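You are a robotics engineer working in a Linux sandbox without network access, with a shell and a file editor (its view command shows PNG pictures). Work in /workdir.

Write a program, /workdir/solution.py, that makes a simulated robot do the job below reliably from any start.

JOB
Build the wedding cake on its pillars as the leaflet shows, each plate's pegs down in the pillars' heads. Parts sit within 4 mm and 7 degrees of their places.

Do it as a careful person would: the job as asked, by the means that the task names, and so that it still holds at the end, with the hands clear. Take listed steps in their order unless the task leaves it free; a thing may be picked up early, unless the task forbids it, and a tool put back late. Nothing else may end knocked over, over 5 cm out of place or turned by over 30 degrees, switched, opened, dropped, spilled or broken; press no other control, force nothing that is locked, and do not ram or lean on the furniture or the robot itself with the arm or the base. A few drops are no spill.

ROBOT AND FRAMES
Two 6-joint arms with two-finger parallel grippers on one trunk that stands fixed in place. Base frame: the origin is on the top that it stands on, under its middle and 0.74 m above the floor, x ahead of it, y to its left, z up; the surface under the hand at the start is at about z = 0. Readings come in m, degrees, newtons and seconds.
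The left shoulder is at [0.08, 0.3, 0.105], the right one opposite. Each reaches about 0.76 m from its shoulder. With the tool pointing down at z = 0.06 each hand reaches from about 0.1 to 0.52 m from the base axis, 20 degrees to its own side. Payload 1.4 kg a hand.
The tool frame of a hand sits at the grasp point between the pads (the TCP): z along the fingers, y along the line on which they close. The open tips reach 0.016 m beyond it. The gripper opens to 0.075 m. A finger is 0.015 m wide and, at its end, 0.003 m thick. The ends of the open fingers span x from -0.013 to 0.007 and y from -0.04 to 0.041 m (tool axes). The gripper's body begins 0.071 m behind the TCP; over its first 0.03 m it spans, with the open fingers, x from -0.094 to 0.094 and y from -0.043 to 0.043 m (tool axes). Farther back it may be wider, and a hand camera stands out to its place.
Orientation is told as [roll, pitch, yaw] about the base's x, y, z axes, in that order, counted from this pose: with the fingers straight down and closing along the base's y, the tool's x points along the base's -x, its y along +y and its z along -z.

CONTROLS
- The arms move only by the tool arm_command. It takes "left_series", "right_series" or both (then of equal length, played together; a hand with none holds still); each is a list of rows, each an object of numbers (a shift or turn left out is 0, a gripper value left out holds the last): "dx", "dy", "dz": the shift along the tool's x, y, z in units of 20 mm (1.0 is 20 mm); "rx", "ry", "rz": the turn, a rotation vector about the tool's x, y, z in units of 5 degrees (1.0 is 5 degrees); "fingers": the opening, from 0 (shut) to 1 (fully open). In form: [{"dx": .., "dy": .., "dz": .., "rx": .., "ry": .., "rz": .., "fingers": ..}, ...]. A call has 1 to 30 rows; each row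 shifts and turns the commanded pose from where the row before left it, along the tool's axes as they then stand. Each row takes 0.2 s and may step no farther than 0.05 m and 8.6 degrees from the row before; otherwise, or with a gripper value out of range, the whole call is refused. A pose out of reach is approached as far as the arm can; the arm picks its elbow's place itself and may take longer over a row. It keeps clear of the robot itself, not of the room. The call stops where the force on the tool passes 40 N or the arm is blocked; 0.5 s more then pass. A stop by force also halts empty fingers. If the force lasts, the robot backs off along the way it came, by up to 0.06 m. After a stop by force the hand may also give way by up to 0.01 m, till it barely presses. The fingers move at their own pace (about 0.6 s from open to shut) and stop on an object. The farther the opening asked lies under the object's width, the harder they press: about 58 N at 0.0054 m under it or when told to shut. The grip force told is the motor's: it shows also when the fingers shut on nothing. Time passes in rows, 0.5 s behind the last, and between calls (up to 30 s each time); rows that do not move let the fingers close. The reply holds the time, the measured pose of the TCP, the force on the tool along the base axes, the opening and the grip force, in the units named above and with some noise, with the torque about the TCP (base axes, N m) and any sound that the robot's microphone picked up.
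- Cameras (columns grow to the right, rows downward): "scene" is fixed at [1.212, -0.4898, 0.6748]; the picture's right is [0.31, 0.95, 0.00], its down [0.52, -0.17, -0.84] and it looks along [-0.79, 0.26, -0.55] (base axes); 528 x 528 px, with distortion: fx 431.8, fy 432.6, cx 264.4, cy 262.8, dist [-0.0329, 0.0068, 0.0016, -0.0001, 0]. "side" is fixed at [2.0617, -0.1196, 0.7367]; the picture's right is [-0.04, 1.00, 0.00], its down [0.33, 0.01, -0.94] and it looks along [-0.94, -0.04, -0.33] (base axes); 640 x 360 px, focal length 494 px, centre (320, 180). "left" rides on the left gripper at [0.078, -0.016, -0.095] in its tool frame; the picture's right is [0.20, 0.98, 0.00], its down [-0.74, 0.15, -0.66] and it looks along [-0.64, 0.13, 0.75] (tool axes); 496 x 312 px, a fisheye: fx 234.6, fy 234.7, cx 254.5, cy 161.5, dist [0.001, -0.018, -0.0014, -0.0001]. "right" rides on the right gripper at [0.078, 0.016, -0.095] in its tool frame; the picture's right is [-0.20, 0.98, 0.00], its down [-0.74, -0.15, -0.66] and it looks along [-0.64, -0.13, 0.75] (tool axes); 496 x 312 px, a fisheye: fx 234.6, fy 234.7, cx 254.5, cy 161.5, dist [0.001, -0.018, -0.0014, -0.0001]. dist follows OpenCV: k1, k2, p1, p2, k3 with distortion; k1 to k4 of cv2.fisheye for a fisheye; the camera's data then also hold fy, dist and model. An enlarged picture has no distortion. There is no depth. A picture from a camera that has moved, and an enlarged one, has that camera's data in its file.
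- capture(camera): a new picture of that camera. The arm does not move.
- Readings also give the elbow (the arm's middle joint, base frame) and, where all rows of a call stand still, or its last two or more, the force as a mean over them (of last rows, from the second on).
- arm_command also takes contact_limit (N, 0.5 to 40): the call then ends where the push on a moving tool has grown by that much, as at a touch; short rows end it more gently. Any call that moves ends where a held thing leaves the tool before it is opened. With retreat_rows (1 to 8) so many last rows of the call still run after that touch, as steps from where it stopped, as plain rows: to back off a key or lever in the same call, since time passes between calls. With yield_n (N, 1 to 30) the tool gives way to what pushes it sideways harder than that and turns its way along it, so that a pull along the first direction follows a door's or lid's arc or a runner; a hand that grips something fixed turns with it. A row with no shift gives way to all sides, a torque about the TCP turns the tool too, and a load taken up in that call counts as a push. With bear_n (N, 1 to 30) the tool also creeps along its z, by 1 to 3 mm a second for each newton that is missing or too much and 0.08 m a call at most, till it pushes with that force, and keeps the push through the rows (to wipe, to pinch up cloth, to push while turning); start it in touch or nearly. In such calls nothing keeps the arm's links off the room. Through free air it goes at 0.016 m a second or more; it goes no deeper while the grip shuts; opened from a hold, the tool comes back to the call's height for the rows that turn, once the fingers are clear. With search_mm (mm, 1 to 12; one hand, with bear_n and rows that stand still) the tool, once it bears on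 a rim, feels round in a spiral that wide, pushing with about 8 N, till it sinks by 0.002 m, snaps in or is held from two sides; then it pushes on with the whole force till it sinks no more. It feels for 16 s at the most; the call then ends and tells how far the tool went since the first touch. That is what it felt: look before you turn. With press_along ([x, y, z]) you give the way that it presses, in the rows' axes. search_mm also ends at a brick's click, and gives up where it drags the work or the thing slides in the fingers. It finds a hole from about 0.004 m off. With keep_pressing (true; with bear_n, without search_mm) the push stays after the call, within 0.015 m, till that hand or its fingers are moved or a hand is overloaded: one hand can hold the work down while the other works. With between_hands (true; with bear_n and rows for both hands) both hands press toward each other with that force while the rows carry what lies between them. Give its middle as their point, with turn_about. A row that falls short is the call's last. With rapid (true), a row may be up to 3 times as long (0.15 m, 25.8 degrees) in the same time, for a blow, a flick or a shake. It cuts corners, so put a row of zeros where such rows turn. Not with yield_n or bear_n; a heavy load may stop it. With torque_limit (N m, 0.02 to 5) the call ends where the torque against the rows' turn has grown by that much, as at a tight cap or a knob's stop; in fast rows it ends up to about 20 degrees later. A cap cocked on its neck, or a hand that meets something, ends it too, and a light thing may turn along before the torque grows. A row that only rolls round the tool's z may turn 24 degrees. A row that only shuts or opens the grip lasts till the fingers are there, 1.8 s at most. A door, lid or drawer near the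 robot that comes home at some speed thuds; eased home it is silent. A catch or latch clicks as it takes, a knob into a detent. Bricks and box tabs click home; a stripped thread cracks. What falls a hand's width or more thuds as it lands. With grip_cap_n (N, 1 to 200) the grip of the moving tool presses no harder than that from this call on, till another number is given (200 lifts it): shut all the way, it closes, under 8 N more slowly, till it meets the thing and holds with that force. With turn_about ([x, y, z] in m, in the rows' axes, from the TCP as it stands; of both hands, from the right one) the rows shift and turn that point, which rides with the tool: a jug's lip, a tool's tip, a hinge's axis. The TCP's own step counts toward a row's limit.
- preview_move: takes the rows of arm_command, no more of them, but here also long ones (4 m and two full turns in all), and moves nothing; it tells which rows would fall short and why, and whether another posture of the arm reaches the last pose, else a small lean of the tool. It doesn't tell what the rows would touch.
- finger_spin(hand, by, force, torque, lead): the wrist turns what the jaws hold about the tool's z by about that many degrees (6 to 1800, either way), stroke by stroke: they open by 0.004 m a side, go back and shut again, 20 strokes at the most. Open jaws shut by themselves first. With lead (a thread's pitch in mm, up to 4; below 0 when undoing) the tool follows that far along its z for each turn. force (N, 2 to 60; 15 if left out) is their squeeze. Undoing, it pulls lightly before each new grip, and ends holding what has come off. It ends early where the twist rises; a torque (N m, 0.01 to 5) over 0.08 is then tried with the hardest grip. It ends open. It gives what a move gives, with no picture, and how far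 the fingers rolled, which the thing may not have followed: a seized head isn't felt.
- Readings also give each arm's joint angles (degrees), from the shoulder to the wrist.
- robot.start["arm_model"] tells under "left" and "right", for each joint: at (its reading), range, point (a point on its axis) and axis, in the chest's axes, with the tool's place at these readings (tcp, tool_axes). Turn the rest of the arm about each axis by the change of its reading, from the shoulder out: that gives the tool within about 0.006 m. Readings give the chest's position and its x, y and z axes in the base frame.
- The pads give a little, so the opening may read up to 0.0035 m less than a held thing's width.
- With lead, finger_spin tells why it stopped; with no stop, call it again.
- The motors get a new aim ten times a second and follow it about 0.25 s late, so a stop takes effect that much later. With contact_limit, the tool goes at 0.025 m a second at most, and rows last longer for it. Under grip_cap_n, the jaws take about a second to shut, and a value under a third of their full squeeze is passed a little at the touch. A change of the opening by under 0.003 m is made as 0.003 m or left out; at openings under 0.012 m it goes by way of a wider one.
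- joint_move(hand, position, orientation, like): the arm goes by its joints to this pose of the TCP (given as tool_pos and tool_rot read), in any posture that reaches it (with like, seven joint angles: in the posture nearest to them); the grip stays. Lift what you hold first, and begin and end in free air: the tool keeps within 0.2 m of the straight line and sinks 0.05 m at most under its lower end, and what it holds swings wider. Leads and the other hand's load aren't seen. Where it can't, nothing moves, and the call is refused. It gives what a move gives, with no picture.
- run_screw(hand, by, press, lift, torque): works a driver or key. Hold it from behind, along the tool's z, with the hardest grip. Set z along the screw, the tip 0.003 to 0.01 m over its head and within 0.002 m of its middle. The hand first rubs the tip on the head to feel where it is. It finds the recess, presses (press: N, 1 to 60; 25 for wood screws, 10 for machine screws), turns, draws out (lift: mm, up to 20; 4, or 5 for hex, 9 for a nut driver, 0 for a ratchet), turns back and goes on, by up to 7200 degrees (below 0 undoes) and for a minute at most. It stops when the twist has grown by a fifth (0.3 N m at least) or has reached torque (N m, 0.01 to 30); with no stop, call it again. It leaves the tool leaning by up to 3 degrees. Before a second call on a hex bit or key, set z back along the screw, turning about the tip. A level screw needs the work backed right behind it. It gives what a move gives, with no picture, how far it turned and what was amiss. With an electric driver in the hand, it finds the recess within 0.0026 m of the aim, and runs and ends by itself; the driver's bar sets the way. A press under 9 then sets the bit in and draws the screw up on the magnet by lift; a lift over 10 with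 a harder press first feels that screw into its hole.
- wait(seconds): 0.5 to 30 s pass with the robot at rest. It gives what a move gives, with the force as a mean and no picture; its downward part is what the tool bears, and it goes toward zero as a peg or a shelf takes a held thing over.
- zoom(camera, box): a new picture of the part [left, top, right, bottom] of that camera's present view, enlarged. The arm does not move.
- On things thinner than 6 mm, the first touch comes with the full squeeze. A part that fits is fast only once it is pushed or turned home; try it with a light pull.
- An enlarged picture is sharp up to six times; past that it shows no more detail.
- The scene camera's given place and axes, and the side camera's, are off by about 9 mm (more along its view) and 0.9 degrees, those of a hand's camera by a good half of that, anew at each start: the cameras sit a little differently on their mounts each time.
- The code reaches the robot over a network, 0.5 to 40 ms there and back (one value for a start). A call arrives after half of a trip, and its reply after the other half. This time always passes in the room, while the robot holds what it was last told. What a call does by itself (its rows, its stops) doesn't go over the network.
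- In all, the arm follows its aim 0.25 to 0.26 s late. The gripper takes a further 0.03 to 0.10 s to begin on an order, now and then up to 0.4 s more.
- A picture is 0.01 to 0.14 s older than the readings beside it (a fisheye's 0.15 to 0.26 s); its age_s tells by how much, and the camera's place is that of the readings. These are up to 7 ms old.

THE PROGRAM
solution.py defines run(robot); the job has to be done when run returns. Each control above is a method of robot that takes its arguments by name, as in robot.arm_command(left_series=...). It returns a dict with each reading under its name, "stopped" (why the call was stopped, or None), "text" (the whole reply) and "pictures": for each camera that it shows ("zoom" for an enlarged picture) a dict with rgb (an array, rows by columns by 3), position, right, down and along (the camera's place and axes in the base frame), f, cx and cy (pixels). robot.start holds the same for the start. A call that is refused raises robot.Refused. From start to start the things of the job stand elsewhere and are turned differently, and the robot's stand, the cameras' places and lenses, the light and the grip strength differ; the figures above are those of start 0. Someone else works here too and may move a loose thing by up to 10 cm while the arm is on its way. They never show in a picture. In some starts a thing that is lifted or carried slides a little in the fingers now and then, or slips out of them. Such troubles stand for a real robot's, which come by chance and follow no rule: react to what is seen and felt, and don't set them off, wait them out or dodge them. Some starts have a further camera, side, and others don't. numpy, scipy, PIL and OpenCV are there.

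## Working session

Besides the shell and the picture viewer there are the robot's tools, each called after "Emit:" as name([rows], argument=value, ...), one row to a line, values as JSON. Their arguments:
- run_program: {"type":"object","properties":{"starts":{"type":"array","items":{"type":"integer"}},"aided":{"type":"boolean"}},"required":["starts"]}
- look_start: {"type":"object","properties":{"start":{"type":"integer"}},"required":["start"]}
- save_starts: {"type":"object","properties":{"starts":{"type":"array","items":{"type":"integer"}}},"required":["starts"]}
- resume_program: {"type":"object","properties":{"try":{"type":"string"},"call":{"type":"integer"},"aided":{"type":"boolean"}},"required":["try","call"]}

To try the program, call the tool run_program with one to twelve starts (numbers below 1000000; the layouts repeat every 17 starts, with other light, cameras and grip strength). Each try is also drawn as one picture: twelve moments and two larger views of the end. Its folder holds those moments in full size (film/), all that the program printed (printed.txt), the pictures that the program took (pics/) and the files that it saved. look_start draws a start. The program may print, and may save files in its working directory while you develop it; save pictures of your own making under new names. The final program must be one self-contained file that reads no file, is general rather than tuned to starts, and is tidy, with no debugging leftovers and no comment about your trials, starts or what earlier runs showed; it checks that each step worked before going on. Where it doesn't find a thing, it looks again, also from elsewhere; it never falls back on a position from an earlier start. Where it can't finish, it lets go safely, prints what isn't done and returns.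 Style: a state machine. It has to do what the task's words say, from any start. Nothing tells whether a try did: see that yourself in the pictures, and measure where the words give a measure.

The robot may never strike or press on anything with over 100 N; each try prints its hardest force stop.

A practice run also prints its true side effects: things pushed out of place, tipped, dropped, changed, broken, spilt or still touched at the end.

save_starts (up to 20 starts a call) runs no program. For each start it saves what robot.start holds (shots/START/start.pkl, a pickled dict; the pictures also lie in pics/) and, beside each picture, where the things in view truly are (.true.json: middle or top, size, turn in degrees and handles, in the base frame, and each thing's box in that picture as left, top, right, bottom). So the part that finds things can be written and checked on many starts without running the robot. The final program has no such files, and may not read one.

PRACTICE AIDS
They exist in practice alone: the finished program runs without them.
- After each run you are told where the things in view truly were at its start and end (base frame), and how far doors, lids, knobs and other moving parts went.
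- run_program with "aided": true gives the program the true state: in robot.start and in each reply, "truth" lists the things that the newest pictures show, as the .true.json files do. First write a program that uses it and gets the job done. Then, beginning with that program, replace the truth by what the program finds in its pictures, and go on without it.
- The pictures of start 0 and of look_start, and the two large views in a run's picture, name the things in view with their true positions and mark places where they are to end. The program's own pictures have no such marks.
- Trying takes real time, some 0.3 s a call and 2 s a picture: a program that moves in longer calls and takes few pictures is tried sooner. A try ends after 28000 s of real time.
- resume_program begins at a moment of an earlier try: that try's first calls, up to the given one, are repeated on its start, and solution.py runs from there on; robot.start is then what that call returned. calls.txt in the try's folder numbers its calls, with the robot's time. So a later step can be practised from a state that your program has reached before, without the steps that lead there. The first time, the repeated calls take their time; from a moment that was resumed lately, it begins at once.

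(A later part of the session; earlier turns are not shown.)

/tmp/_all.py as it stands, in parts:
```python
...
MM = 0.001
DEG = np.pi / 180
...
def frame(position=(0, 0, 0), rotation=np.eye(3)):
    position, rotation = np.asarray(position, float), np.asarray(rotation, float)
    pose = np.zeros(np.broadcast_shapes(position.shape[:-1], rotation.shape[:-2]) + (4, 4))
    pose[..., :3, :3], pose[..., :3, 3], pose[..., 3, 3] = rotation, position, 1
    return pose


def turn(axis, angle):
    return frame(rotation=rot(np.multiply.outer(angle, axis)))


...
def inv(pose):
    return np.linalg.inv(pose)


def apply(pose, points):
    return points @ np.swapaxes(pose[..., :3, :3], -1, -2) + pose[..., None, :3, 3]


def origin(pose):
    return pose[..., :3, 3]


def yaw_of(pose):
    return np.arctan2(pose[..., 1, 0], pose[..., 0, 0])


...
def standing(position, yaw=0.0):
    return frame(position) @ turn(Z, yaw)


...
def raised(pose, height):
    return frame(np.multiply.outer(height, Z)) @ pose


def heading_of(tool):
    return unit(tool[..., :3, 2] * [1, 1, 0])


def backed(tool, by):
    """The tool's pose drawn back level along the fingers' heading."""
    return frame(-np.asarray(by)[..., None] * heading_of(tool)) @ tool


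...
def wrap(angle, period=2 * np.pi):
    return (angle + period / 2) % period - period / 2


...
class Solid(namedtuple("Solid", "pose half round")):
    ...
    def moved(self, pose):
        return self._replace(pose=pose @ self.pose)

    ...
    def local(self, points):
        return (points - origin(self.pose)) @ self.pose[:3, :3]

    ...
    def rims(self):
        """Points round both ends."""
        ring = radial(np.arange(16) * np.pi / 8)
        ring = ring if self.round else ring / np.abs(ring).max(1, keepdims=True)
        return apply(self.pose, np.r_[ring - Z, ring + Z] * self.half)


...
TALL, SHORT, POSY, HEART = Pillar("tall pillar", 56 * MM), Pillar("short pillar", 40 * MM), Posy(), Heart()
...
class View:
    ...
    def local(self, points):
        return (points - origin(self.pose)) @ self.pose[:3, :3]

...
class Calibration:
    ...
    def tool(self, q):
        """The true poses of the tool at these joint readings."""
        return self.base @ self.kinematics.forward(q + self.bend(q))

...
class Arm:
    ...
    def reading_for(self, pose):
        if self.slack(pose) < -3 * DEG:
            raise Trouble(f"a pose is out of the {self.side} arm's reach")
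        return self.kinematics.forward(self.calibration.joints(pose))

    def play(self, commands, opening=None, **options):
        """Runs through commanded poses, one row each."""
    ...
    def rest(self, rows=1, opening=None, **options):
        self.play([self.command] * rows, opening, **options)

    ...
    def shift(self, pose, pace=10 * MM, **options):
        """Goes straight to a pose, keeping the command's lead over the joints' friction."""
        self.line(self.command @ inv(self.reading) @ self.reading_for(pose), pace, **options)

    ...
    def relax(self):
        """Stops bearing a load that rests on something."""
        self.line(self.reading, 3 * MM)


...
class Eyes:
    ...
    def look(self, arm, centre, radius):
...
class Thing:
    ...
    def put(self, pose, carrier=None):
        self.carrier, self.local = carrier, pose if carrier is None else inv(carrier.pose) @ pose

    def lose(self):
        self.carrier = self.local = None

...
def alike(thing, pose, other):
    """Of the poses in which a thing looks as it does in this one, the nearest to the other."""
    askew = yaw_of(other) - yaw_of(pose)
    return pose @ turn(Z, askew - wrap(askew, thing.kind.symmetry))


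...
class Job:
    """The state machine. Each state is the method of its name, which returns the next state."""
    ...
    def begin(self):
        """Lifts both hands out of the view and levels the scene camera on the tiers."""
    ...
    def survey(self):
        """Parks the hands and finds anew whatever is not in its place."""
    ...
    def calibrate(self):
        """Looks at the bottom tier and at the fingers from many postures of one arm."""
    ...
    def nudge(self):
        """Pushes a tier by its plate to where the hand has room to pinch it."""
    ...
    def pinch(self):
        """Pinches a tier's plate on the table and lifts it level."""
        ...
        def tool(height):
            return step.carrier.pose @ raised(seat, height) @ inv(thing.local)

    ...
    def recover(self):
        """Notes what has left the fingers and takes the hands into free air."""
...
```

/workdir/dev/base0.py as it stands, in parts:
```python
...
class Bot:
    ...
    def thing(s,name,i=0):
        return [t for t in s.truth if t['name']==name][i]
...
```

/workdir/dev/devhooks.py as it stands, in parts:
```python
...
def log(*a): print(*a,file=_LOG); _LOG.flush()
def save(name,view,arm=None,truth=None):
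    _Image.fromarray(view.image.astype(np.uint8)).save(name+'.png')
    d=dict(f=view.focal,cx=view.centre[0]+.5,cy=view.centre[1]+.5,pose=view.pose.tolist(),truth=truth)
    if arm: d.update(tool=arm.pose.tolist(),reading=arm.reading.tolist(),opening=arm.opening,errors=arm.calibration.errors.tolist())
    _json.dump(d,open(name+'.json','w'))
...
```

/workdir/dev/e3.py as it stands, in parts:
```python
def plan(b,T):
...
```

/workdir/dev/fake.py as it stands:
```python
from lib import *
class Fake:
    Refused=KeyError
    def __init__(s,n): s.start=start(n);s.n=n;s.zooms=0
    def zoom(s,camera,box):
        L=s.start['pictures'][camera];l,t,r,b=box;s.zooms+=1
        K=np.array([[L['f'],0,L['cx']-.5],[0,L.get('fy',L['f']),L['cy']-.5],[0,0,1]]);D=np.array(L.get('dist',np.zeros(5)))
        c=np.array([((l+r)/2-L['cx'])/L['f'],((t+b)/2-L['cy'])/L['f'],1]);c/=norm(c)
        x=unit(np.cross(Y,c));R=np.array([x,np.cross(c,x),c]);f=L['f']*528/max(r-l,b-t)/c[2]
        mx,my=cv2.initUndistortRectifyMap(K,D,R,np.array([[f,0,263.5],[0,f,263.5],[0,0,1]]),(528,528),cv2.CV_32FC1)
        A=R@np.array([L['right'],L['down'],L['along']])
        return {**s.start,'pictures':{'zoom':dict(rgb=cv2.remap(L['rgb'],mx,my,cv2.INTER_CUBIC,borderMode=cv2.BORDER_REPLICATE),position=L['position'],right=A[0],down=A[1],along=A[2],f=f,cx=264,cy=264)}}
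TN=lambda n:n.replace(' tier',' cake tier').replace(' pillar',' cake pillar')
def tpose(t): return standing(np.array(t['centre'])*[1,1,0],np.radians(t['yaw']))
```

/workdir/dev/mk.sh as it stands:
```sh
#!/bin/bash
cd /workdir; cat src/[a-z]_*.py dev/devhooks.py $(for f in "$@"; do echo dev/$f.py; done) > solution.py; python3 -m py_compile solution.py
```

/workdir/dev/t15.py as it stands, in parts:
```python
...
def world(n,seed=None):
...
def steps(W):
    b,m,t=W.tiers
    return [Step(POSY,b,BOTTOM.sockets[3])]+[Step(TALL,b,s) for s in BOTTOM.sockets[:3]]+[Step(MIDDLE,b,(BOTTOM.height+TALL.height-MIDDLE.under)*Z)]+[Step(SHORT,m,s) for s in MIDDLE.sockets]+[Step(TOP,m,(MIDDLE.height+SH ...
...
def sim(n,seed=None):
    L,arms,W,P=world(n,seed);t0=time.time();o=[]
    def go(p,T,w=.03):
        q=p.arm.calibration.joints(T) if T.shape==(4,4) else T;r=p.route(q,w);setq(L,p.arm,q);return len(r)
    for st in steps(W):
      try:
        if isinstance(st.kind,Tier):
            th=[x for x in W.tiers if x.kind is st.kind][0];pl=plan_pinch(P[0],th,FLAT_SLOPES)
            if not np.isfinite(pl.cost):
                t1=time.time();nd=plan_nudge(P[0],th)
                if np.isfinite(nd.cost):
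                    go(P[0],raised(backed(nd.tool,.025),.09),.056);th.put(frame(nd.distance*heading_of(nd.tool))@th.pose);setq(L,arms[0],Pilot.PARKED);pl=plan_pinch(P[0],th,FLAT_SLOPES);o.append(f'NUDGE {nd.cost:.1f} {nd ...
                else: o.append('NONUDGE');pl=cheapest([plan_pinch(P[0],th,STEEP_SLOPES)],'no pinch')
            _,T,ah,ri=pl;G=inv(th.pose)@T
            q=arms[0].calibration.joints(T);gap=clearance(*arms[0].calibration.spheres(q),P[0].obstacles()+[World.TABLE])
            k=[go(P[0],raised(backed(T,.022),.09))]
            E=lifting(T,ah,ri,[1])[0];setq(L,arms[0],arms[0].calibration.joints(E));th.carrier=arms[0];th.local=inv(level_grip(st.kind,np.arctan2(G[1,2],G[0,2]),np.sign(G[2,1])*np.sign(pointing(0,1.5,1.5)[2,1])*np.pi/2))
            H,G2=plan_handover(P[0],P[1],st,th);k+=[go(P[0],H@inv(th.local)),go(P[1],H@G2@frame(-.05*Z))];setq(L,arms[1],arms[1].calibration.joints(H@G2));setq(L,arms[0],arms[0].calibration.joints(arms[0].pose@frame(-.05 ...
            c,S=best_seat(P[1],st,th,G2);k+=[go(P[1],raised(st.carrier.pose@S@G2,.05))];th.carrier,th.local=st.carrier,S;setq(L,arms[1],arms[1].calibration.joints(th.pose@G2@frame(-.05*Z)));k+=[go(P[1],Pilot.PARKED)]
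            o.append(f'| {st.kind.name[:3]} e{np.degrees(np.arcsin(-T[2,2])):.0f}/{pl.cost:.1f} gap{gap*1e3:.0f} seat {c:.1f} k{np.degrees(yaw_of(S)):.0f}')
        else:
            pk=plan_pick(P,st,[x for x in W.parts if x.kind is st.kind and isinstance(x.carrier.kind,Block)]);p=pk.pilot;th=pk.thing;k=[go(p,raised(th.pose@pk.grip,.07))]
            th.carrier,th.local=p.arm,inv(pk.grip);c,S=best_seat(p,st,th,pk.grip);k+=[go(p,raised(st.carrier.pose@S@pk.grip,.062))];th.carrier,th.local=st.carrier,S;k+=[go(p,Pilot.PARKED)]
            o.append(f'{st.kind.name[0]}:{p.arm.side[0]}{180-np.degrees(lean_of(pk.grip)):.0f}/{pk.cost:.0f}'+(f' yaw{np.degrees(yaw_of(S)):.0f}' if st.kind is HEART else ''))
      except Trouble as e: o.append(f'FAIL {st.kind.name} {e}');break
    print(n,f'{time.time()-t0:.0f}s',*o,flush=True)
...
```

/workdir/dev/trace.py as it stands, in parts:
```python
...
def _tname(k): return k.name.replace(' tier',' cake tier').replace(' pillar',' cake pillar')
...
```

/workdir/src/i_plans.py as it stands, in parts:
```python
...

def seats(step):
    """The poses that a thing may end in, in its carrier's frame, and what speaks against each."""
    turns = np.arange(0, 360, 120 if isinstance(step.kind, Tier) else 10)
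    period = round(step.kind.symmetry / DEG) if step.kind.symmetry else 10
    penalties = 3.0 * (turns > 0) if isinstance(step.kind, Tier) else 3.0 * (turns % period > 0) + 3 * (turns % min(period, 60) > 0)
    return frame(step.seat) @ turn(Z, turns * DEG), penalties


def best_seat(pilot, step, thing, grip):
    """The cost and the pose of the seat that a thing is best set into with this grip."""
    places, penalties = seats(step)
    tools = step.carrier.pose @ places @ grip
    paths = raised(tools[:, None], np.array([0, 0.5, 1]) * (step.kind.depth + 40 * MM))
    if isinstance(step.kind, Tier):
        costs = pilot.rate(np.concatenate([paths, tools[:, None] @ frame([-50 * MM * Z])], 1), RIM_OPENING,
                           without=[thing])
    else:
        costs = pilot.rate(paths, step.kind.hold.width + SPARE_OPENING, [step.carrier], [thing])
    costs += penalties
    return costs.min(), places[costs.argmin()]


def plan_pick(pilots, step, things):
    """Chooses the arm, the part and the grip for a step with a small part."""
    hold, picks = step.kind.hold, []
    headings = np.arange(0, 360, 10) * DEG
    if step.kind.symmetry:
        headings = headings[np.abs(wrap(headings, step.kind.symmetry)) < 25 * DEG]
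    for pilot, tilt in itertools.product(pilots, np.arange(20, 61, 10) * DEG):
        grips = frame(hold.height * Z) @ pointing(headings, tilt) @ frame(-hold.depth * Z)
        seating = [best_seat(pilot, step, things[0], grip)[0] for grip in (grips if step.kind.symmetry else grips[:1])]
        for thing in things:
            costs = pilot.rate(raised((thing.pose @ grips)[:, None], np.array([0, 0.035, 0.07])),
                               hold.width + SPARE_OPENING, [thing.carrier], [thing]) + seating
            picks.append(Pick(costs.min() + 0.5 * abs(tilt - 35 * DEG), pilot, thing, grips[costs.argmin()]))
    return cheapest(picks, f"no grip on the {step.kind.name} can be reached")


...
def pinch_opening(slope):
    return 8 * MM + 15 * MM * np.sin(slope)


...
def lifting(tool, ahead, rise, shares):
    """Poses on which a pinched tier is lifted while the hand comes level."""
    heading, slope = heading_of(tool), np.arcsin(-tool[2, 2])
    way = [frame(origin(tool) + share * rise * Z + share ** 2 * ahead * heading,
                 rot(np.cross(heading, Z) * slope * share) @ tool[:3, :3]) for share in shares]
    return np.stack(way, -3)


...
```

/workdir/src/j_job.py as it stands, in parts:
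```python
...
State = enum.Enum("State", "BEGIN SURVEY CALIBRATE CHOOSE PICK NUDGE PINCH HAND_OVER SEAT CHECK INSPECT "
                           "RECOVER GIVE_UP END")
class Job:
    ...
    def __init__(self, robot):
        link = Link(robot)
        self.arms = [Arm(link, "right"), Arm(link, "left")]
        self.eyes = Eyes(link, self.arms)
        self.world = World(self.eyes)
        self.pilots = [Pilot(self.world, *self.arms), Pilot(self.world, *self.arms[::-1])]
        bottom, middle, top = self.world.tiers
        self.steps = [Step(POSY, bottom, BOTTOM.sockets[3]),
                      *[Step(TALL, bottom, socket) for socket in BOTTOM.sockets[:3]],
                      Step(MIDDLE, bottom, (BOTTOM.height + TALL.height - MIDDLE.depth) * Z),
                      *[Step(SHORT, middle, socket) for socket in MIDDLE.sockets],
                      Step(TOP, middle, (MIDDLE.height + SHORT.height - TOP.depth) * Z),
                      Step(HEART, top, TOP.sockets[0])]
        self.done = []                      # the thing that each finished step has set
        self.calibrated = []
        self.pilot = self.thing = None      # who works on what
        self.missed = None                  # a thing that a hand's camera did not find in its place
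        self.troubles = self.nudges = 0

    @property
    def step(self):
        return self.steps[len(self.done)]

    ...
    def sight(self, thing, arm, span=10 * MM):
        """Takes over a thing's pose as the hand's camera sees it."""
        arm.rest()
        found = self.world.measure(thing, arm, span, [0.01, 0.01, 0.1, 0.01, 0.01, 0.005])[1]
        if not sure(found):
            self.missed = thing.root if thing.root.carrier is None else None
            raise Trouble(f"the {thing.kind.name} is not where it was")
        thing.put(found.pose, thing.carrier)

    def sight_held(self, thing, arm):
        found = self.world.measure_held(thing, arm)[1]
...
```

```bash
cd /workdir && python3 - <<'EOF'
def sub(f,a,b,c=1):
    s=open(f).read(); assert s.count(a)>=1,(f,a); open(f,'w').write(s.replace(a,b) if c==0 else s.replace(a,b,c))
a=open('src/i_plans.py').read()
i=a.index('def seats(');j=a.index('def best_seat')
a=a[:i]+'''def seats(step):
    """The poses that a thing may end in, in its carrier's frame, and what speaks against each."""
    turns = np.arange(0, 360, 120 if isinstance(step.kind, Tier) else 10)
    if step.kind is HEART:      # it faces the front, or else one of the sides that look the same
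        penalties = 3.0 * (turns % 180 > 0) + 3.0 * (turns % 60 > 0)
    else:
        penalties = 0.5 * (turns > 0) * isinstance(step.kind, Tier)
    return frame(step.seat) @ turn(Z, turns * DEG), penalties


'''+a[j:]
a=a.replace('np.arange(20, 61, 10) * DEG','np.arange(20, 71, 10) * DEG')
open('src/i_plans.py','w').write(a)
sub('src/j_job.py','''            thing.put(found.pose, thing.carrier)
        self.done.append(thing)
''','''            thing.put(alike(thing, found.pose, thing.carrier.pose), thing.carrier)
        if thing.kind is HEART and abs(wrap(yaw_of(thing.local), HEART.symmetry)) > 5 * DEG and not self.regripped:
            self.regripped = True
            return State.SURVEY
        self.done.append(thing)
''')
sub('src/j_job.py','''        self.troubles = self.nudges = 0

    @property''','''        self.troubles = self.nudges = 0
        self.regripped = False              # the heart may need a second grip to face the front

    @property''')
sub('dev/t15.py',"    for st in steps(W):\n","    SS=steps(W)\n    for st in SS+SS[-1:]:\n")
sub('dev/t15.py',"if x.kind is st.kind and isinstance(x.carrier.kind,Block)]","if x.kind is st.kind and (isinstance(x.carrier.kind,Block) or x.kind is HEART)]")
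sub('dev/t15.py',"th.carrier,th.local=st.carrier,S;setq","th.carrier,th.local=st.carrier,S;G2=inv(frame(st.seat))@S@G2;th.local=frame(st.seat);setq")
EOF
cd dev && (timeout 550 python3 t15.py 0 1 2 3 4 5 6 7 8 > /tmp/a.txt 2>&1 & timeout 550 python3 t15.py 9 10 11 12 13 14 15 16 > /tmp/b.txt 2>&1; wait; cat /tmp/a.txt /tmp/b.txt | sed -E 's/ r:.*\| top/ top/')
```

```text
0 38s top e35/6.7 gap20 seat 2.5 k120 h:r50/7 yaw-60 h:r60/7 yaw-60
1 39s top e35/8.3 gap9 seat 2.5 k120 h:r50/7 yaw-60 h:l70/4 yaw0
2 36s top e35/6.7 gap10 seat 2.5 k120 h:r50/7 yaw-120 h:r70/4 yaw180
3 54s top e25/5.1 gap9 seat 2.5 k120 h:r50/7 yaw-120 h:r70/4 yaw180
4 54s top e25/5.2 gap9 seat 2.5 k120 h:r50/7 yaw-120 h:r60/4 yaw180
5 39s top e25/5.2 gap9 seat 2.5 k120 h:r50/7 yaw-120 h:r70/4 yaw180
6 60s top e25/5.1 gap9 seat 2.5 k120 h:r50/7 yaw-60 h:r60/7 yaw-60
7 41s top e35/8.9 gap5 seat 2.2 k0 h:r50/7 yaw-120 h:r60/4 yaw180
8 42s top e35/6.6 gap14 seat 2.5 k120 h:r50/7 yaw-120 h:r70/4 yaw180
9 37s top e25/5.3 gap9 seat 2.5 k120 h:r50/7 yaw-60 h:r60/7 yaw-60
10 59s top e25/5.2 gap9 seat 2.5 k120 h:r50/7 yaw-120 h:r70/4 yaw180
11 43s top e25/5.1 gap9 seat 2.5 k120 h:r50/7 yaw-120 h:r70/4 yaw180
12 42s top e35/7.2 gap17 seat 2.5 k120 h:r50/7 yaw-120 h:r70/4 yaw180
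13 36s top e30/6.2 gap17 seat 2.5 k120 h:r50/7 yaw-60 h:l70/4 yaw0
14 34s top e25/5.4 gap9 seat 2.5 k120 h:l60/7 yaw0 h:l70/3 yaw0
15 54s top e25/5.3 gap9 seat 2.5 k120 h:r50/7 yaw-120 h:r70/4 yaw180
16 43s top e35/6.4 gap14 seat 2.5 k120 h:r50/7 yaw-120 h:r70/4 yaw180
```

```bash
cd /workdir && python3 - <<'EOF'
def sub(f,a,b,c=1):
    s=open(f).read(); assert s.count(a)>=1,(f,a); open(f,'w').write(s.replace(a,b) if c==0 else s.replace(a,b,c))
sub('src/i_plans.py','3.0 * (turns % 180 > 0) + 3.0 * (turns % 60 > 0)','np.where(turns % 60, 7, np.array([0, 3, 4])[turns % 180 // 60])')
EOF
cat > dev/e9.py <<'EOF'

VERBOSE=True;KEEP=False
def _shot(J,tag,tier):
    v=J.eyes.look(None,origin(J.arms[0].pose),.1);_N[0]+=1;_Image.fromarray(v.image.astype(np.uint8)).save(f'{_N[0]:03d}_{tag}.jpg',quality=85)
    log('   shot',tag,[(t['centre'],t['tilt']) for t in J.eyes.link.reply.get('truth',[]) if t['name']==_tname(tier.kind)],'w',J.arms[0].opening)
def _clamp(J,arm,tier,tool,plan):
    v=J.variant;slope=np.arcsin(-tool[2,2]);h=heading_of(tool);P0=tier.pose
    full=2*tier.kind.plate*np.sin(slope)-.011
    def tipped(r): return frame(r*Z+.3*r*h)@tool
    _shot(J,f'{v}_0',tier)
    if v=='hard': arm.rest(3,opening=0,grip_cap_n=200);start=tool
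    elif v.startswith('cap'):
        arm.rest(6,opening=0,grip_cap_n=float(v[3:]));_shot(J,f'{v}_1',tier);start=tipped(full*.9);arm.shift(start,4*MM);arm.rest(3,opening=0,grip_cap_n=200)
    else:
        start=tipped(full*float(v[4:]));arm.shift(start,4*MM);_shot(J,f'{v}_1',tier);arm.rest(6,opening=0,grip_cap_n=8);arm.rest(3,opening=0,grip_cap_n=200)
    _shot(J,f'{v}_2',tier)
    way=lifting(start,plan.ahead,plan.rise-(origin(start)-origin(tool))[2],np.linspace(0,1,25)[1:])
    tier.carrier,tier.local=arm,inv(way[-1])@frame(origin(way[-1])-origin(tool))@P0
    J.way=[tool,start]+list(way);J.slope=slope
    arm.play([arm.reading_for(p) for p in way])
Job.clamp=_clamp
def run(robot):
    J=Job(robot);J.begin();J.survey();J.calibrate();J.calibrated.append(0);J.survey();arm=J.arms[0]
    for ti in (2,1):
      for v in (['hard','cap3','open0.5','open0.85','cap10']):
        tier=J.world.tiers[ti];J.done=[0]*(4 if ti==1 else 8);J.variant=v;J.nudges=0 if ti==2 else 5
        try:
            s=J.pinch()
            if s is State.NUDGE: J.nudge();J.survey();J.nudges=5;J.pinch()
            c=origin(tier.local@frame(tier.kind.hold.height*Z));eng=tier.kind.plate-np.hypot(c[0]-np.clip(c[0],-.006,.007),c[2]-.016)
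            log('RESULT',tier.kind.name,v,'slope',round(np.degrees(J.slope)),'eng',round(eng*1e3,1),'inhand',np.round(c*1e3,1),'tilt',np.degrees(np.arcsin(tier.local[[0,2],2])).round(1),'w',arm.opening)
            pts=np.concatenate([s.moved(tier.local).rims() for s in tier.kind.body+tier.kind.feet])
            down=[p for p in J.way[:1:-1] if apply(p,pts)[:,2].min()>.003]
            arm.play([arm.reading_for(p) for p in down]);low=apply(arm.pose,pts)[:,2].min()
            arm.shift(raised(arm.pose,-low));arm.relax();tier.carrier,tier.local=None,standing(origin(tier.pose)*[1,1,0],yaw_of(tier.pose))
            arm.rest(3,opening=pinch_opening(J.slope));arm.shift(raised(J.way[0],.003),4*MM);arm.shift(raised(backed(J.way[0],.025),.004));arm.shift(raised(backed(J.way[0],.025),.09))
        except Trouble as e:
            log('RESULT',tier.kind.name,v,'TROUBLE',e)
            if tier.carrier is arm: arm.rest(3,opening=.02);tier.lose()
            J.recover()
        J.missed=tier;J.survey()
EOF
dev/mk.sh trace e9
```

```text
(no output)
```

Emit:
run_program(starts=[0,1,3,11,13,16], aided=true)

```text
start 0: the program ran to its end; ended at 530 s after 413 calls; force stops 0; side effects: cake middle on the floor; picture: runs/015_start0/film.png
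truly, at the start (base frame, m): bottom cake tier middle [0.376, -0.157, 0.036], turned 133.0 degrees; middle cake tier middle [0.599, -0.284, 0.034], turned 138.0 degrees; top cake tier middle [0.46, -0.392, 0.031], turned 131.0 degrees; tall cake pillar middle [0.278, -0.017, 0.048], turned -48.0 degrees; tall cake pillar middle [0.238, 0.028, 0.048], turned -48.0 degrees; tall cake pillar middle [0.198, 0.073, 0.048], turned -48.0 degrees; short cake pillar middle [0.323, 0.023, 0.04], turned -48.0 degrees; short cake pillar middle [0.283, 0.068, 0.04], turned -48.0 degrees; short cake pillar middle [0.243, 0.113, 0.04], turned -48.0 degrees; rose posy middle [0.198, -0.094, 0.04], turned -41.0 degrees; heart topper middle [0.13, -0.035, 0.048], turned 139.0 degrees; pillar block middle [0.261, 0.048, 0.016], turned 132.0 degrees; leaflet middle [0.388, -0.636, 0.133], turned 147.0 degrees; trimmings block middle [0.164, -0.065, 0.016], turned 139.0 degrees
truly, at the end (base frame, m): bottom cake tier middle [0.376, -0.157, 0.036], turned 133.0 degrees; middle cake tier middle [1.082, 0.009, -0.718], turned 77.0 degrees; top cake tier middle [0.481, -0.405, 0.031], turned 127.0 degrees; tall cake pillar middle [0.278, -0.017, 0.048], turned -48.0 degrees; tall cake pillar middle [0.238, 0.028, 0.048], turned -48.0 degrees; tall cake pillar middle [0.198, 0.073, 0.048], turned -48.0 degrees; short cake pillar middle [0.323, 0.023, 0.04], turned -48.0 degrees; short cake pillar middle [0.283, 0.068, 0.04], turned -48.0 degrees; short cake pillar middle [0.243, 0.113, 0.04], turned -48.0 degrees; rose posy middle [0.198, -0.094, 0.04], turned -41.0 degrees; heart topper middle [0.13, -0.035, 0.048], turned 139.0 degrees

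start 1: the program ran to its end; ended at 623 s after 468 calls; force stops 0; side effects: none; picture: runs/015_start1/film.png
truly, at the start (base frame, m): bottom cake tier middle [0.359, -0.142, 0.036], turned 130.0 degrees; middle cake tier middle [0.613, -0.281, 0.034], turned 140.0 degrees; top cake tier middle [0.444, -0.372, 0.031], turned 137.0 degrees; tall cake pillar middle [0.254, 0.025, 0.048], turned -47.0 degrees; tall cake pillar middle [0.212, 0.069, 0.048], turned -47.0 degrees; tall cake pillar middle [0.171, 0.112, 0.048], turned -47.0 degrees; short cake pillar middle [0.297, 0.066, 0.04], turned -47.0 degrees; short cake pillar middle [0.256, 0.11, 0.04], turned -47.0 degrees; short cake pillar middle [0.215, 0.153, 0.04], turned -47.0 degrees; rose posy middle [0.182, -0.044, 0.04], turned -37.0 degrees; heart topper middle [0.109, 0.01, 0.048], turned 143.0 degrees; pillar block middle [0.234, 0.089, 0.016], turned 133.0 degrees; leaflet middle [0.388, -0.64, 0.133], turned 122.0 degrees; trimmings block middle [0.146, -0.017, 0.016], turned 143.0 degrees
truly, at the end (base frame, m): bottom cake tier middle [0.359, -0.142, 0.036], turned 130.0 degrees; middle cake tier middle [0.63, -0.283, 0.034], turned 133.0 degrees; top cake tier middle [0.558, -0.439, 0.031], turned 148.0 degrees; tall cake pillar middle [0.254, 0.025, 0.048], turned -47.0 degrees; tall cake pillar middle [0.212, 0.069, 0.048], turned -47.0 degrees; tall cake pillar middle [0.171, 0.112, 0.048], turned -47.0 degrees; short cake pillar middle [0.297, 0.066, 0.04], turned -47.0 degrees; short cake pillar middle [0.256, 0.11, 0.04], turned -47.0 degrees; short cake pillar middle [0.215, 0.153, 0.04], turned -47.0 degrees; rose posy middle [0.182, -0.044,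 0.04], turned -37.0 degrees; heart topper middle [0.109, 0.01, 0.048], turned 143.0 degrees; pillar block middle [0.234, 0.089, 0.016], turned 133.0 degrees

start 3: the program ran to its end; ended at 589 s after 453 calls; force stops 0; side effects: none; picture: runs/015_start3/film.png
truly, at the start (base frame, m): bottom cake tier middle [0.351, -0.162, 0.036], turned 135.0 degrees; middle cake tier middle [0.604, -0.277, 0.034], turned 132.0 degrees; top cake tier middle [0.458, -0.389, 0.031], turned 130.0 degrees; tall cake pillar middle [0.264, 0.035, 0.048], turned -38.0 degrees; tall cake pillar middle [0.217, 0.072, 0.048], turned -38.0 degrees; tall cake pillar middle [0.169, 0.109, 0.048], turned -38.0 degrees; short cake pillar middle [0.301, 0.083, 0.04], turned -38.0 degrees; short cake pillar middle [0.253, 0.12, 0.04], turned -38.0 degrees; short cake pillar middle [0.206, 0.156, 0.04], turned -38.0 degrees; rose posy middle [0.144, -0.016, 0.04], turned -65.0 degrees; heart topper middle [0.105, 0.066, 0.048], turned 115.0 degrees; pillar block middle [0.235, 0.096, 0.016], turned 142.0 degrees; leaflet middle [0.398, -0.591, 0.133], turned 134.0 degrees; trimmings block middle [0.124, 0.025, 0.016], turned 115.0 degrees
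truly, at the end (base frame, m): bottom cake tier middle [0.351, -0.162, 0.036], turned 135.0 degrees; middle cake tier middle [0.731, -0.289, 0.03], turned 177.0 degrees; top cake tier middle [0.535, -0.447, 0.031], turned 134.0 degrees; tall cake pillar middle [0.264, 0.035, 0.048], turned -38.0 degrees; tall cake pillar middle [0.217, 0.072, 0.048], turned -38.0 degrees; tall cake pillar middle [0.169, 0.109, 0.048], turned -38.0 degrees; short cake pillar middle [0.301, 0.083, 0.04], turned -38.0 degrees; short cake pillar middle [0.253, 0.12, 0.04], turned -38.0 degrees; short cake pillar middle [0.206, 0.156, 0.04], turned -38.0 degrees; rose posy middle [0.144, -0.016, 0.04], turned -65.0 degrees; heart topper middle [0.105, 0.066, 0.048], turned 115.0 degrees; leaflet middle [0.398, -0.591, 0.133], turned 134.0 degrees

start 11: the program ran to its end; ended at 617 s after 465 calls; force stops 0; side effects: none; picture: runs/015_start11/film.png
truly, at the start (base frame, m): bottom cake tier middle [0.406, -0.145, 0.036], turned 133.0 degrees; middle cake tier middle [0.609, -0.298, 0.034], turned 136.0 degrees; top cake tier middle [0.505, -0.431, 0.031], turned 131.0 degrees; tall cake pillar middle [0.27, 0.036, 0.048], turned -47.0 degrees; tall cake pillar middle [0.229, 0.08, 0.048], turned -47.0 degrees; tall cake pillar middle [0.187, 0.124, 0.048], turned -47.0 degrees; short cake pillar middle [0.313, 0.077, 0.04], turned -47.0 degrees; short cake pillar middle [0.272, 0.121, 0.04], turned -47.0 degrees; short cake pillar middle [0.231, 0.165, 0.04], turned -47.0 degrees; rose posy middle [0.166, -0.062, 0.04], turned -71.0 degrees; heart topper middle [0.136, 0.023, 0.048], turned 109.0 degrees; pillar block middle [0.25, 0.101, 0.016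], turned 133.0 degrees; leaflet middle [0.305, -0.57, 0.133], turned 148.0 degrees; trimmings block middle [0.151, -0.019, 0.016], turned 109.0 degrees
truly, at the end (base frame, m): bottom cake tier middle [0.406, -0.145, 0.036], turned 133.0 degrees; middle cake tier middle [0.704, -0.316, 0.034], turned 156.0 degrees; top cake tier middle [0.513, -0.438, 0.031], turned 133.0 degrees; tall cake pillar middle [0.27, 0.036, 0.048], turned -47.0 degrees; tall cake pillar middle [0.229, 0.08, 0.048], turned -47.0 degrees; tall cake pillar middle [0.187, 0.124, 0.048], turned -47.0 degrees; short cake pillar middle [0.313, 0.077, 0.04], turned -47.0 degrees; short cake pillar middle [0.272, 0.121, 0.04], turned -47.0 degrees; short cake pillar middle [0.231, 0.165, 0.04], turned -47.0 degrees; rose posy middle [0.166, -0.062, 0.04], turned -71.0 degrees; heart topper middle [0.136, 0.023, 0.048], turned 109.0 degrees; pillar block middle [0.25, 0.101, 0.016], turned 133.0 degrees; leaflet middle [0.305, -0.57, 0.133], turned 148.0 degrees

start 13: the program ran to its end; ended at 500 s after 396 calls; force stops 4, the hardest at 43 N; side effects: none; picture: runs/015_start13/film.png
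truly, at the start (base frame, m): bottom cake tier middle [0.382, -0.122, 0.036], turned 134.0 degrees; middle cake tier middle [0.58, -0.257, 0.034], turned 139.0 degrees; top cake tier middle [0.426, -0.36, 0.031], turned 136.0 degrees; tall cake pillar middle [0.29, 0.031, 0.048], turned -40.0 degrees; tall cake pillar middle [0.244, 0.069, 0.048], turned -40.0 degrees; tall cake pillar middle [0.198, 0.108, 0.048], turned -40.0 degrees; short cake pillar middle [0.328, 0.077, 0.04], turned -40.0 degrees; short cake pillar middle [0.282, 0.115, 0.04], turned -40.0 degrees; short cake pillar middle [0.236, 0.154, 0.04], turned -40.0 degrees; rose posy middle [0.178, -0.05, 0.04], turned -78.0 degrees; heart topper middle [0.159, 0.038, 0.048], turned 102.0 degrees; pillar block middle [0.263, 0.092, 0.016], turned 140.0 degrees; leaflet middle [0.386, -0.644, 0.133], turned 151.0 degrees; trimmings block middle [0.169, -0.006, 0.016], turned 102.0 degrees
truly, at the end (base frame, m): bottom cake tier middle [0.382, -0.122, 0.036], turned 134.0 degrees; middle cake tier middle [0.578, -0.276, 0.022], turned -85.0 degrees; top cake tier middle [0.444, -0.354, 0.031], turned 119.0 degrees; tall cake pillar middle [0.29, 0.031, 0.048], turned -40.0 degrees; tall cake pillar middle [0.244, 0.069, 0.048], turned -40.0 degrees; tall cake pillar middle [0.198, 0.108, 0.048], turned -40.0 degrees; short cake pillar middle [0.328, 0.077, 0.04], turned -40.0 degrees; short cake pillar middle [0.282, 0.115, 0.04], turned -40.0 degrees; short cake pillar middle [0.236, 0.154, 0.04], turned -40.0 degrees; rose posy middle [0.178, -0.05, 0.04], turned -78.0 degrees; heart topper middle [0.159, 0.038, 0.048], turned 102.0 degrees

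start 16: the program ran to its end; ended at 476 s after 354 calls; force stops 0; side effects: none; picture: runs/015_start16/film.png
truly, at the start (base frame, m): bottom cake tier middle [0.395, -0.109, 0.036], turned 137.0 degrees; middle cake tier middle [0.605, -0.301, 0.034], turned 141.0 degrees; top cake tier middle [0.428, -0.364, 0.031], turned 135.0 degrees; tall cake pillar middle [0.301, 0.037, 0.048], turned -28.0 degrees; tall cake pillar middle [0.248, 0.066, 0.048], turned -28.0 degrees; tall cake pillar middle [0.195, 0.094, 0.048], turned -28.0 degrees; short cake pillar middle [0.329, 0.09, 0.04], turned -28.0 degrees; short cake pillar middle [0.277, 0.118, 0.04], turned -28.0 degrees; short cake pillar middle [0.224, 0.147, 0.04], turned -28.0 degrees; rose posy middle [0.149, -0.146, 0.04], turned -52.0 degrees; heart topper middle [0.093, -0.076, 0.048], turned 128.0 degrees; pillar block middle [0.262, 0.092, 0.016], turned 152.0 degrees; leaflet middle [0.347, -0.611, 0.133], turned 141.0 degrees; trimmings block middle [0.121, -0.111, 0.016], turned 128.0 degrees
truly, at the end (base frame, m): bottom cake tier middle [0.395, -0.109, 0.036], turned 137.0 degrees; middle cake tier middle [0.634, -0.284, 0.034], turned 140.0 degrees; top cake tier middle [0.579, -0.452, 0.031], turned -19.0 degrees; tall cake pillar middle [0.301, 0.037, 0.048], turned -28.0 degrees; tall cake pillar middle [0.248, 0.066, 0.048], turned -28.0 degrees; tall cake pillar middle [0.195, 0.094, 0.048], turned -28.0 degrees; short cake pillar middle [0.329, 0.09, 0.04], turned -28.0 degrees; short cake pillar middle [0.277, 0.118, 0.04], turned -28.0 degrees; short cake pillar middle [0.224, 0.147, 0.04], turned -28.0 degrees; rose posy middle [0.149, -0.146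, 0.04], turned -52.0 degrees; heart topper middle [0.093, -0.076, 0.048], turned 128.0 degrees; pillar block middle [0.262, 0.092, 0.016], turned 152.0 degrees; leaflet middle [0.347, -0.611, 0.133], turned 141.0 degrees
```

```bash
cd /workdir/runs && for s in 0 1 3 11 13 16; do echo "--- $s"; grep -E 'RESULT|TROUBLE' 015_start$s/log.txt | cut -c1-170; cat 015_start$s/printed.txt | tail -3; done
```

```text
--- 0
RESULT top tier hard slope 30 eng 9.9 inhand [-24.1  -0.3  60.6] tilt [-0.4  0.3] w 0.0045
!! TROUBLE pinch the right arm stopped: stopped in row 4 (right hand): the held thing left the tool; the commanded pose is now the measured one
RESULT top tier cap3 TROUBLE the right arm stopped: stopped in row 4 (right hand): the held thing left the tool; the commanded pose is now the measured one
!! TROUBLE pinch the top tier is not to be seen in the fingers
RESULT top tier open0.5 TROUBLE the top tier is not to be seen in the fingers
RESULT top tier open0.85 slope 30 eng 7.4 inhand [-21.5  -1.2  64.1] tilt [-0.5  0.5] w 0.0042
RESULT top tier cap10 slope 30 eng 11.6 inhand [-6.5 -1.2 62.4] tilt [-0.4  1.1] w 0.0045
RESULT middle tier hard slope 40 eng 7.7 inhand [39.2 -4.1 87.4] tilt [0.3 3. ] w 0.0045
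!! TROUBLE pinch the right arm stopped: stopped in row 21 (right hand): the held thing left the tool; the commanded pose is now the measured one
RESULT middle tier cap3 TROUBLE the right arm stopped: stopped in row 21 (right hand): the held thing left the tool; the commanded pose is now the measured one
RESULT middle tier open0.5 slope 30 eng 9.0 inhand [38.  -3.6 86.5] tilt [0.5 2.7] w 0.0045
!! TROUBLE pinch the right arm stopped: stopped in row 13 (right hand): the held thing left the tool; the commanded pose is now the measured one
RESULT middle tier open0.85 TROUBLE the right arm stopped: stopped in row 13 (right hand): the held thing left the tool; the commanded pose is now the measured one
!! TROUBLE pinch the middle tier cannot be reached
RESULT middle tier cap10 TROUBLE the middle tier cannot be reached
--- 1
RESULT top tier hard slope 25 eng 12.3 inhand [-6.3 -1.3 61.7] tilt [-0.5  0.2] w 0.0043
RESULT top tier cap3 slope 25 eng 8.3 inhand [-6.9 -2.2 65.7] tilt [-0.6  0.6] w 0.0043
RESULT top tier open0.5 slope 25 eng 12.4 inhand [-8.5 -1.4 61.5] tilt [-0.6  0.3] w 0.0043
RESULT top tier open0.85 slope 25 eng 9.1 inhand [-8.5 -1.6 64.9] tilt [-0.7  0.6] w 0.0043
RESULT top tier cap10 slope 25 eng 14.8 inhand [-5.6 -1.3 59.2] tilt [-0.4  0.2] w 0.0043
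RESULT middle tier hard slope 25 eng 12.5 inhand [36.4 -2.  83.4] tilt [-0.1  0.9] w 0.0046
!! TROUBLE pinch the right arm stopped: stopped in row 12 (right hand): the held thing left the tool; the commanded pose is now the measured one
RESULT middle tier cap3 TROUBLE the right arm stopped: stopped in row 12 (right hand): the held thing left the tool; the commanded pose is now the measured one
RESULT middle tier open0.5 slope 25 eng 10.8 inhand [35.8 -2.4 85.4] tilt [0.1 1.3] w 0.0046
RESULT middle tier open0.85 slope 25 eng 9.3 inhand [-7.9  2.7 92.6] tilt [-0.   0.9] w 0.0046
RESULT middle tier cap10 slope 25 eng 12.2 inhand [-6.1  1.4 89.8] tilt [0.2 0.1] w 0.0046
--- 3
RESULT top tier hard slope 25 eng 11.5 inhand [-28.6  -1.   56.6] tilt [-0.5  0.3] w 0.0044
RESULT top tier cap3 slope 25 eng 12.4 inhand [-26.8  -1.2  56.6] tilt [-0.6  0.5] w 0.0044
RESULT top tier open0.5 slope 25 eng 10.3 inhand [-26.4  -0.9  59.1] tilt [-0.4  0.3] w 0.0044
RESULT top tier open0.85 slope 25 eng 9.8 inhand [-25.7  -1.1  59.9] tilt [-0.5  0.3] w 0.0044
RESULT top tier cap10 slope 25 eng 12.5 inhand [-25.   -1.8  57.4] tilt [-1.  1.] w 0.0049
RESULT middle tier hard slope 30 eng 6.8 inhand [-36.3  12.7  89.1] tilt [-2.1  7.1] w 0.0048
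!! TROUBLE pinch the right arm stopped: stopped in row 14 (right hand): the held thing left the tool; the commanded pose is now the measured one
RESULT middle tier cap3 TROUBLE the right arm stopped: stopped in row 14 (right hand): the held thing left the tool; the commanded pose is now the measured one
!! TROUBLE pinch the right arm stopped: stopped in row 24 (right hand): the held thing left the tool; the commanded pose is now the measured one
RESULT middle tier open0.5 TROUBLE the right arm stopped: stopped in row 24 (right hand): the held thing left the tool; the commanded pose is now the measured one
!! TROUBLE pinch the right arm stopped: stopped in row 14 (right hand): the held thing left the tool; the commanded pose is now the measured one
RESULT middle tier open0.85 TROUBLE the right arm stopped: stopped in row 14 (right hand): the held thing left the tool; the commanded pose is now the measured one
!! TROUBLE pinch the middle tier is not where it was
RESULT middle tier cap10 TROUBLE the middle tier is not where it was
--- 11
RESULT top tier hard slope 25 eng 12.3 inhand [-3.8  0.6 61.7] tilt [ 0.  -0.5] w 0.0044
RESULT top tier cap3 slope 25 eng 12.1 inhand [-6.   1.2 61.9] tilt [-0.1  0.1] w 0.0044
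RESULT top tier open0.5 slope 25 eng 10.9 inhand [-5.1  0.8 63.1] tilt [ 0.1 -0.4] w 0.0044
RESULT top tier open0.85 slope 25 eng 9.9 inhand [-7.4  0.6 64. ] tilt [ 0.2 -0.3] w 0.0044
RESULT top tier cap10 slope 25 eng 9.9 inhand [-6.5  0.8 64.1] tilt [ 0.1 -0.4] w 0.0044
RESULT middle tier hard slope 30 eng 8.4 inhand [-39.8   2.1  85.8] tilt [-0.3  0.8] w 0.0048
!! TROUBLE pinch the right arm stopped: stopped in row 15 (right hand): the held thing left the tool; the commanded pose is now the measured one
RESULT middle tier cap3 TROUBLE the right arm stopped: stopped in row 15 (right hand): the held thing left the tool; the commanded pose is now the measured one
!! TROUBLE pinch the right arm stopped: stopped in row 24 (right hand): the held thing left the tool; the commanded pose is now the measured one
RESULT middle tier open0.5 TROUBLE the right arm stopped: stopped in row 24 (right hand): the held thing left the tool; the commanded pose is now the measured one
RESULT middle tier open0.85 slope 30 eng 5.7 inhand [-7.  -6.3 96.3] tilt [-0.4  3.8] w 0.0044
RESULT middle tier cap10 slope 25 eng 13.0 inhand [35.7  2.  83.1] tilt [0.4 0.6] w 0.0048
--- 13
RESULT top tier hard slope 30 eng 7.5 inhand [-21.7  -0.8  64. ] tilt [-0.   0.3] w 0.0043
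RESULT top tier cap3 slope 30 eng 12.0 inhand [-22.5  -0.5  58.9] tilt [0.1 0.2] w 0.0043
RESULT top tier open0.5 slope 30 eng 7.8 inhand [-24.3  -0.8  62.8] tilt [-0.   0.4] w 0.0043
RESULT top tier open0.85 slope 25 eng 7.8 inhand [-23.6  -0.8  63. ] tilt [-0.1  0.2] w 0.0043
RESULT top tier cap10 slope 25 eng 4.5 inhand [-22.8  -1.2  66.8] tilt [-0.6  1. ] w 0.0043
!! TROUBLE pinch the right arm stopped: stopped in row 24 (right hand): the held thing left the tool; the commanded pose is now the measured one
RESULT middle tier hard TROUBLE the right arm stopped: stopped in row 24 (right hand): the held thing left the tool; the commanded pose is now the measured one
!! TROUBLE pinch the right arm stopped: stopped in row 1 (right hand): the force on the tool passed its limit at 43 N (the readings are from after the stop); the commande
RESULT middle tier cap3 TROUBLE the right arm stopped: stopped in row 1 (right hand): the force on the tool passed its limit at 43 N (the readings are from after the stop
!! TROUBLE pinch the right arm stopped: stopped in row 2 (right hand): the force on the tool passed its limit at 40 N (the readings are from after the stop); the commande
RESULT middle tier open0.5 TROUBLE the right arm stopped: stopped in row 2 (right hand): the force on the tool passed its limit at 40 N (the readings are from after the s
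!! TROUBLE pinch the right arm stopped: stopped in row 1 (right hand): the force on the tool passed its limit at 41 N (the readings are from after the stop); the commande
RESULT middle tier open0.85 TROUBLE the right arm stopped: stopped in row 1 (right hand): the force on the tool passed its limit at 41 N (the readings are from after the 
!! TROUBLE pinch the right arm stopped: stopped in row 2 (right hand): the force on the tool passed its limit at 40 N (the readings are from after the stop); the commande
RESULT middle tier cap10 TROUBLE the right arm stopped: stopped in row 2 (right hand): the force on the tool passed its limit at 40 N (the readings are from after the sto
--- 16
!! TROUBLE pinch the right arm stopped: stopped in row 23 (right hand): the held thing left the tool; the commanded pose is now the measured one
RESULT top tier hard TROUBLE the right arm stopped: stopped in row 23 (right hand): the held thing left the tool; the commanded pose is now the measured one
!! TROUBLE pinch the top tier cannot be reached
RESULT top tier cap3 TROUBLE the top tier cannot be reached
!! TROUBLE pinch the top tier cannot be reached
RESULT top tier open0.5 TROUBLE the top tier cannot be reached
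!! TROUBLE pinch the top tier cannot be reached
RESULT top tier open0.85 TROUBLE the top tier cannot be reached
!! TROUBLE pinch the top tier cannot be reached
RESULT top tier cap10 TROUBLE the top tier cannot be reached
RESULT middle tier hard slope 25 eng 7.3 inhand [-5.8 -3.4 94.7] tilt [-0.5  2. ] w 0.0046
RESULT middle tier cap3 slope 25 eng 7.6 inhand [-31.5  -4.1  90.2] tilt [-1.1  2.1] w 0.0048
RESULT middle tier open0.5 slope 25 eng 9.7 inhand [-35.8  -2.3  86.3] tilt [-0.5  1.1] w 0.0048
RESULT middle tier open0.85 slope 25 eng 6.0 inhand [-36.3  -4.4  90. ] tilt [-1.1  2.6] w 0.0048
RESULT middle tier cap10 slope 30 eng 8.4 inhand [-34.3  -2.7  88.3] tilt [-0.7  1.4] w 0.0048
```

```bash
cd /workdir/runs && ls 015_start3 | grep -E 'hard|cap|open' | tr '\n' ' '; grep -n -E 'shot|PINCH|pinch_middle|RESULT' 015_start3/log.txt | sed -n '/top tier cap10/,$p' | cut -c1-200 | head -40
```

```text
028_hard_0.jpg 029_hard_2.jpg 034_cap3_0.jpg 035_cap3_1.jpg 036_cap3_2.jpg 041_open0.5_0.jpg 042_open0.5_1.jpg 043_open0.5_2.jpg 048_open0.85_0.jpg 049_open0.85_1.jpg 050_open0.85_2.jpg 055_cap10_0.jpg 056_cap10_1.jpg 057_cap10_2.jpg 062_hard_0.jpg 063_hard_2.jpg 069_cap3_0.jpg 070_cap3_1.jpg 078_open0.5_0.jpg 079_open0.5_1.jpg 080_open0.5_2.jpg 087_open0.85_0.jpg 088_open0.85_1.jpg 089_open0.85_2.jpg 309:RESULT top tier cap10 slope 25 eng 12.5 inhand [-25.   -1.8  57.4] tilt [-1.  1.] w 0.0049
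323:    PINCH 6.398960088595149 slope 30.0 up -0.9 (np.float64(0.0), np.float64(0.13))
330:   060_pinch_middle_tier_right s=0.86 n=367 [ 589.1 -276.7    0.8] yaw 132.4 lean 0.36 d [-2.7 -1.8  0.8] [-0.36 -0.01  0.04] TRUE [-15.   0.   0.] yaw 132.0 tilt 0 
336:   061_pinch_middle_tier_right s=0.96 n=200 [ 589.  -276.7    1. ] yaw 132.3 lean 0.31 d [-0.1 -0.   0.2] [ 0.05  0.07 -0.03] TRUE [-15.   0.   0.] yaw 132.0 tilt 0 
350:   shot hard_0 [([0.611, -0.273, 0.034], 0)] w 0.0139
353:   shot hard_2 [([0.616, -0.276, 0.039], 8)] w 0.0077
356:   064_pinch_middle_tier_right s=0.88 n=253 [ 593.1 -273.7   94.6] yaw 133.2 lean 11.74 d [ 7.5  3.9 -8.4] [-3.45  6.22  1.6 ] TRUE [-15.   1.   3.] yaw 133.0 tilt 12 inhand [-35.8  26.6  87.4]
357:RESULT middle tier hard slope 30 eng 6.8 inhand [-36.3  12.7  89.1] tilt [-2.1  7.1] w 0.0048
374:    PINCH 7.46796251068749 slope 30.0 up -0.9 (np.float64(0.0), np.float64(0.17))
382:   067_pinch_middle_tier_right s=0.86 n=373 [ 592.9 -269.3    0.6] yaw 136.8 lean 0.36 d [-2.5 -0.4  0.6] [-0.36  0.03  0.16] TRUE [-15.   2.   0.] yaw 137.0 tilt 0 
386:   068_pinch_middle_tier_right s=0.98 n=204 [ 592.6 -270.8    0.5] yaw 136.6 lean 0.32 d [-0.3 -1.5 -0. ] [ 0.06  0.07 -0.17] TRUE [-15.   0.   0.] yaw 137.0 tilt 0 
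400:   shot cap3_0 [([0.615, -0.267, 0.034], 0)] w 0.0158
403:   shot cap3_1 [([0.62, -0.267, 0.034], 1)] w 0.0066
428:RESULT middle tier cap3 TROUBLE the right arm stopped: stopped in row 14 (right hand): the held thing left the tool; the commanded pose is now the measured one
443:    PINCH 7.4414119950857165 slope 35.0 up 0.8 (np.float64(0.0), np.float64(0.13))
450:   076_pinch_middle_tier_right s=0.89 n=386 [ 609.  -263.5    1. ] yaw 139.5 lean 0.42 d [-2.5  0.2  1. ] [-0.32  0.27 -0.08] TRUE [-15.   3.   1.] yaw 140.0 tilt 0 
454:   077_pinch_middle_tier_right s=0.89 n=377 [ 609.  -264.3    1.1] yaw 139.4 lean 0.46 d [ 0.  -0.8  0. ] [-0.06 -0.   -0.11] TRUE [-15.   2.   1.] yaw 140.0 tilt 0 
465:   shot open0.5_0 [([0.627, -0.265, 0.034], 0)] w 0.016
468:   shot open0.5_1 [([0.636, -0.259, 0.042], 14)] w 0.0162
472:   shot open0.5_2 [([0.646, -0.262, 0.048], 17)] w 0.0061
496:RESULT middle tier open0.5 TROUBLE the right arm stopped: stopped in row 24 (right hand): the held thing left the tool; the commanded pose is now the measured one
506:    PINCH 6.1383020143385965 slope 30.0 up 0.9 (np.float64(0.0), np.float64(0.13))
512:   085_pinch_middle_tier_right s=0.91 n=350 [ 626.3 -271.2    1. ] yaw 156.1 lean 0.30 d [-2.3  0.2  1. ] [-0.2   0.22 -0.15] TRUE [-15.   3.   1.] yaw 156.0 tilt 0 
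518:   086_pinch_middle_tier_right s=0.85 n=353 [ 626.4 -270.5    1.4] yaw 156.1 lean 0.33 d [0.1 0.7 0.4] [-0.08 -0.04  0.04] TRUE [-15.   4.   1.] yaw 156.0 tilt 0 
531:   shot open0.85_0 [([0.646, -0.273, 0.034], 0)] w 0.0162
534:   shot open0.85_1 [([0.664, -0.275, 0.051], 21)] w 0.0162
538:   shot open0.85_2 [([0.671, -0.28, 0.054], 24)] w 0.0044
562:RESULT middle tier open0.85 TROUBLE the right arm stopped: stopped in row 14 (right hand): the held thing left the tool; the commanded pose is now the measured one
572:    PINCH 4.99564269750957 slope 25.0 up -0.9 (np.float64(0.0), np.float64(0.13))
576:   094_pinch_middle_tier_scene s=0.88 n=401 [ 714.4 -289.2   -3.9] yaw 176.5 lean 7.73 d [-1.7 -0.1 -3.9] [-3.44  6.92 -0.23] TRUE [-13.   2.  -1.] yaw 177.0 tilt 8 
582:   095_pinch_middle_tier_right s=0.27 n=380 [ 719.3 -291.6   -2.2] yaw 174.6 lean 2.37 d [ 3.2 -2.6 -2.2] [-1.89  1.44 -2.37] TRUE [-11.  -2.   1.] yaw 177.0 tilt 8 
584:RESULT middle tier cap10 TROUBLE the middle tier is not where it was
```

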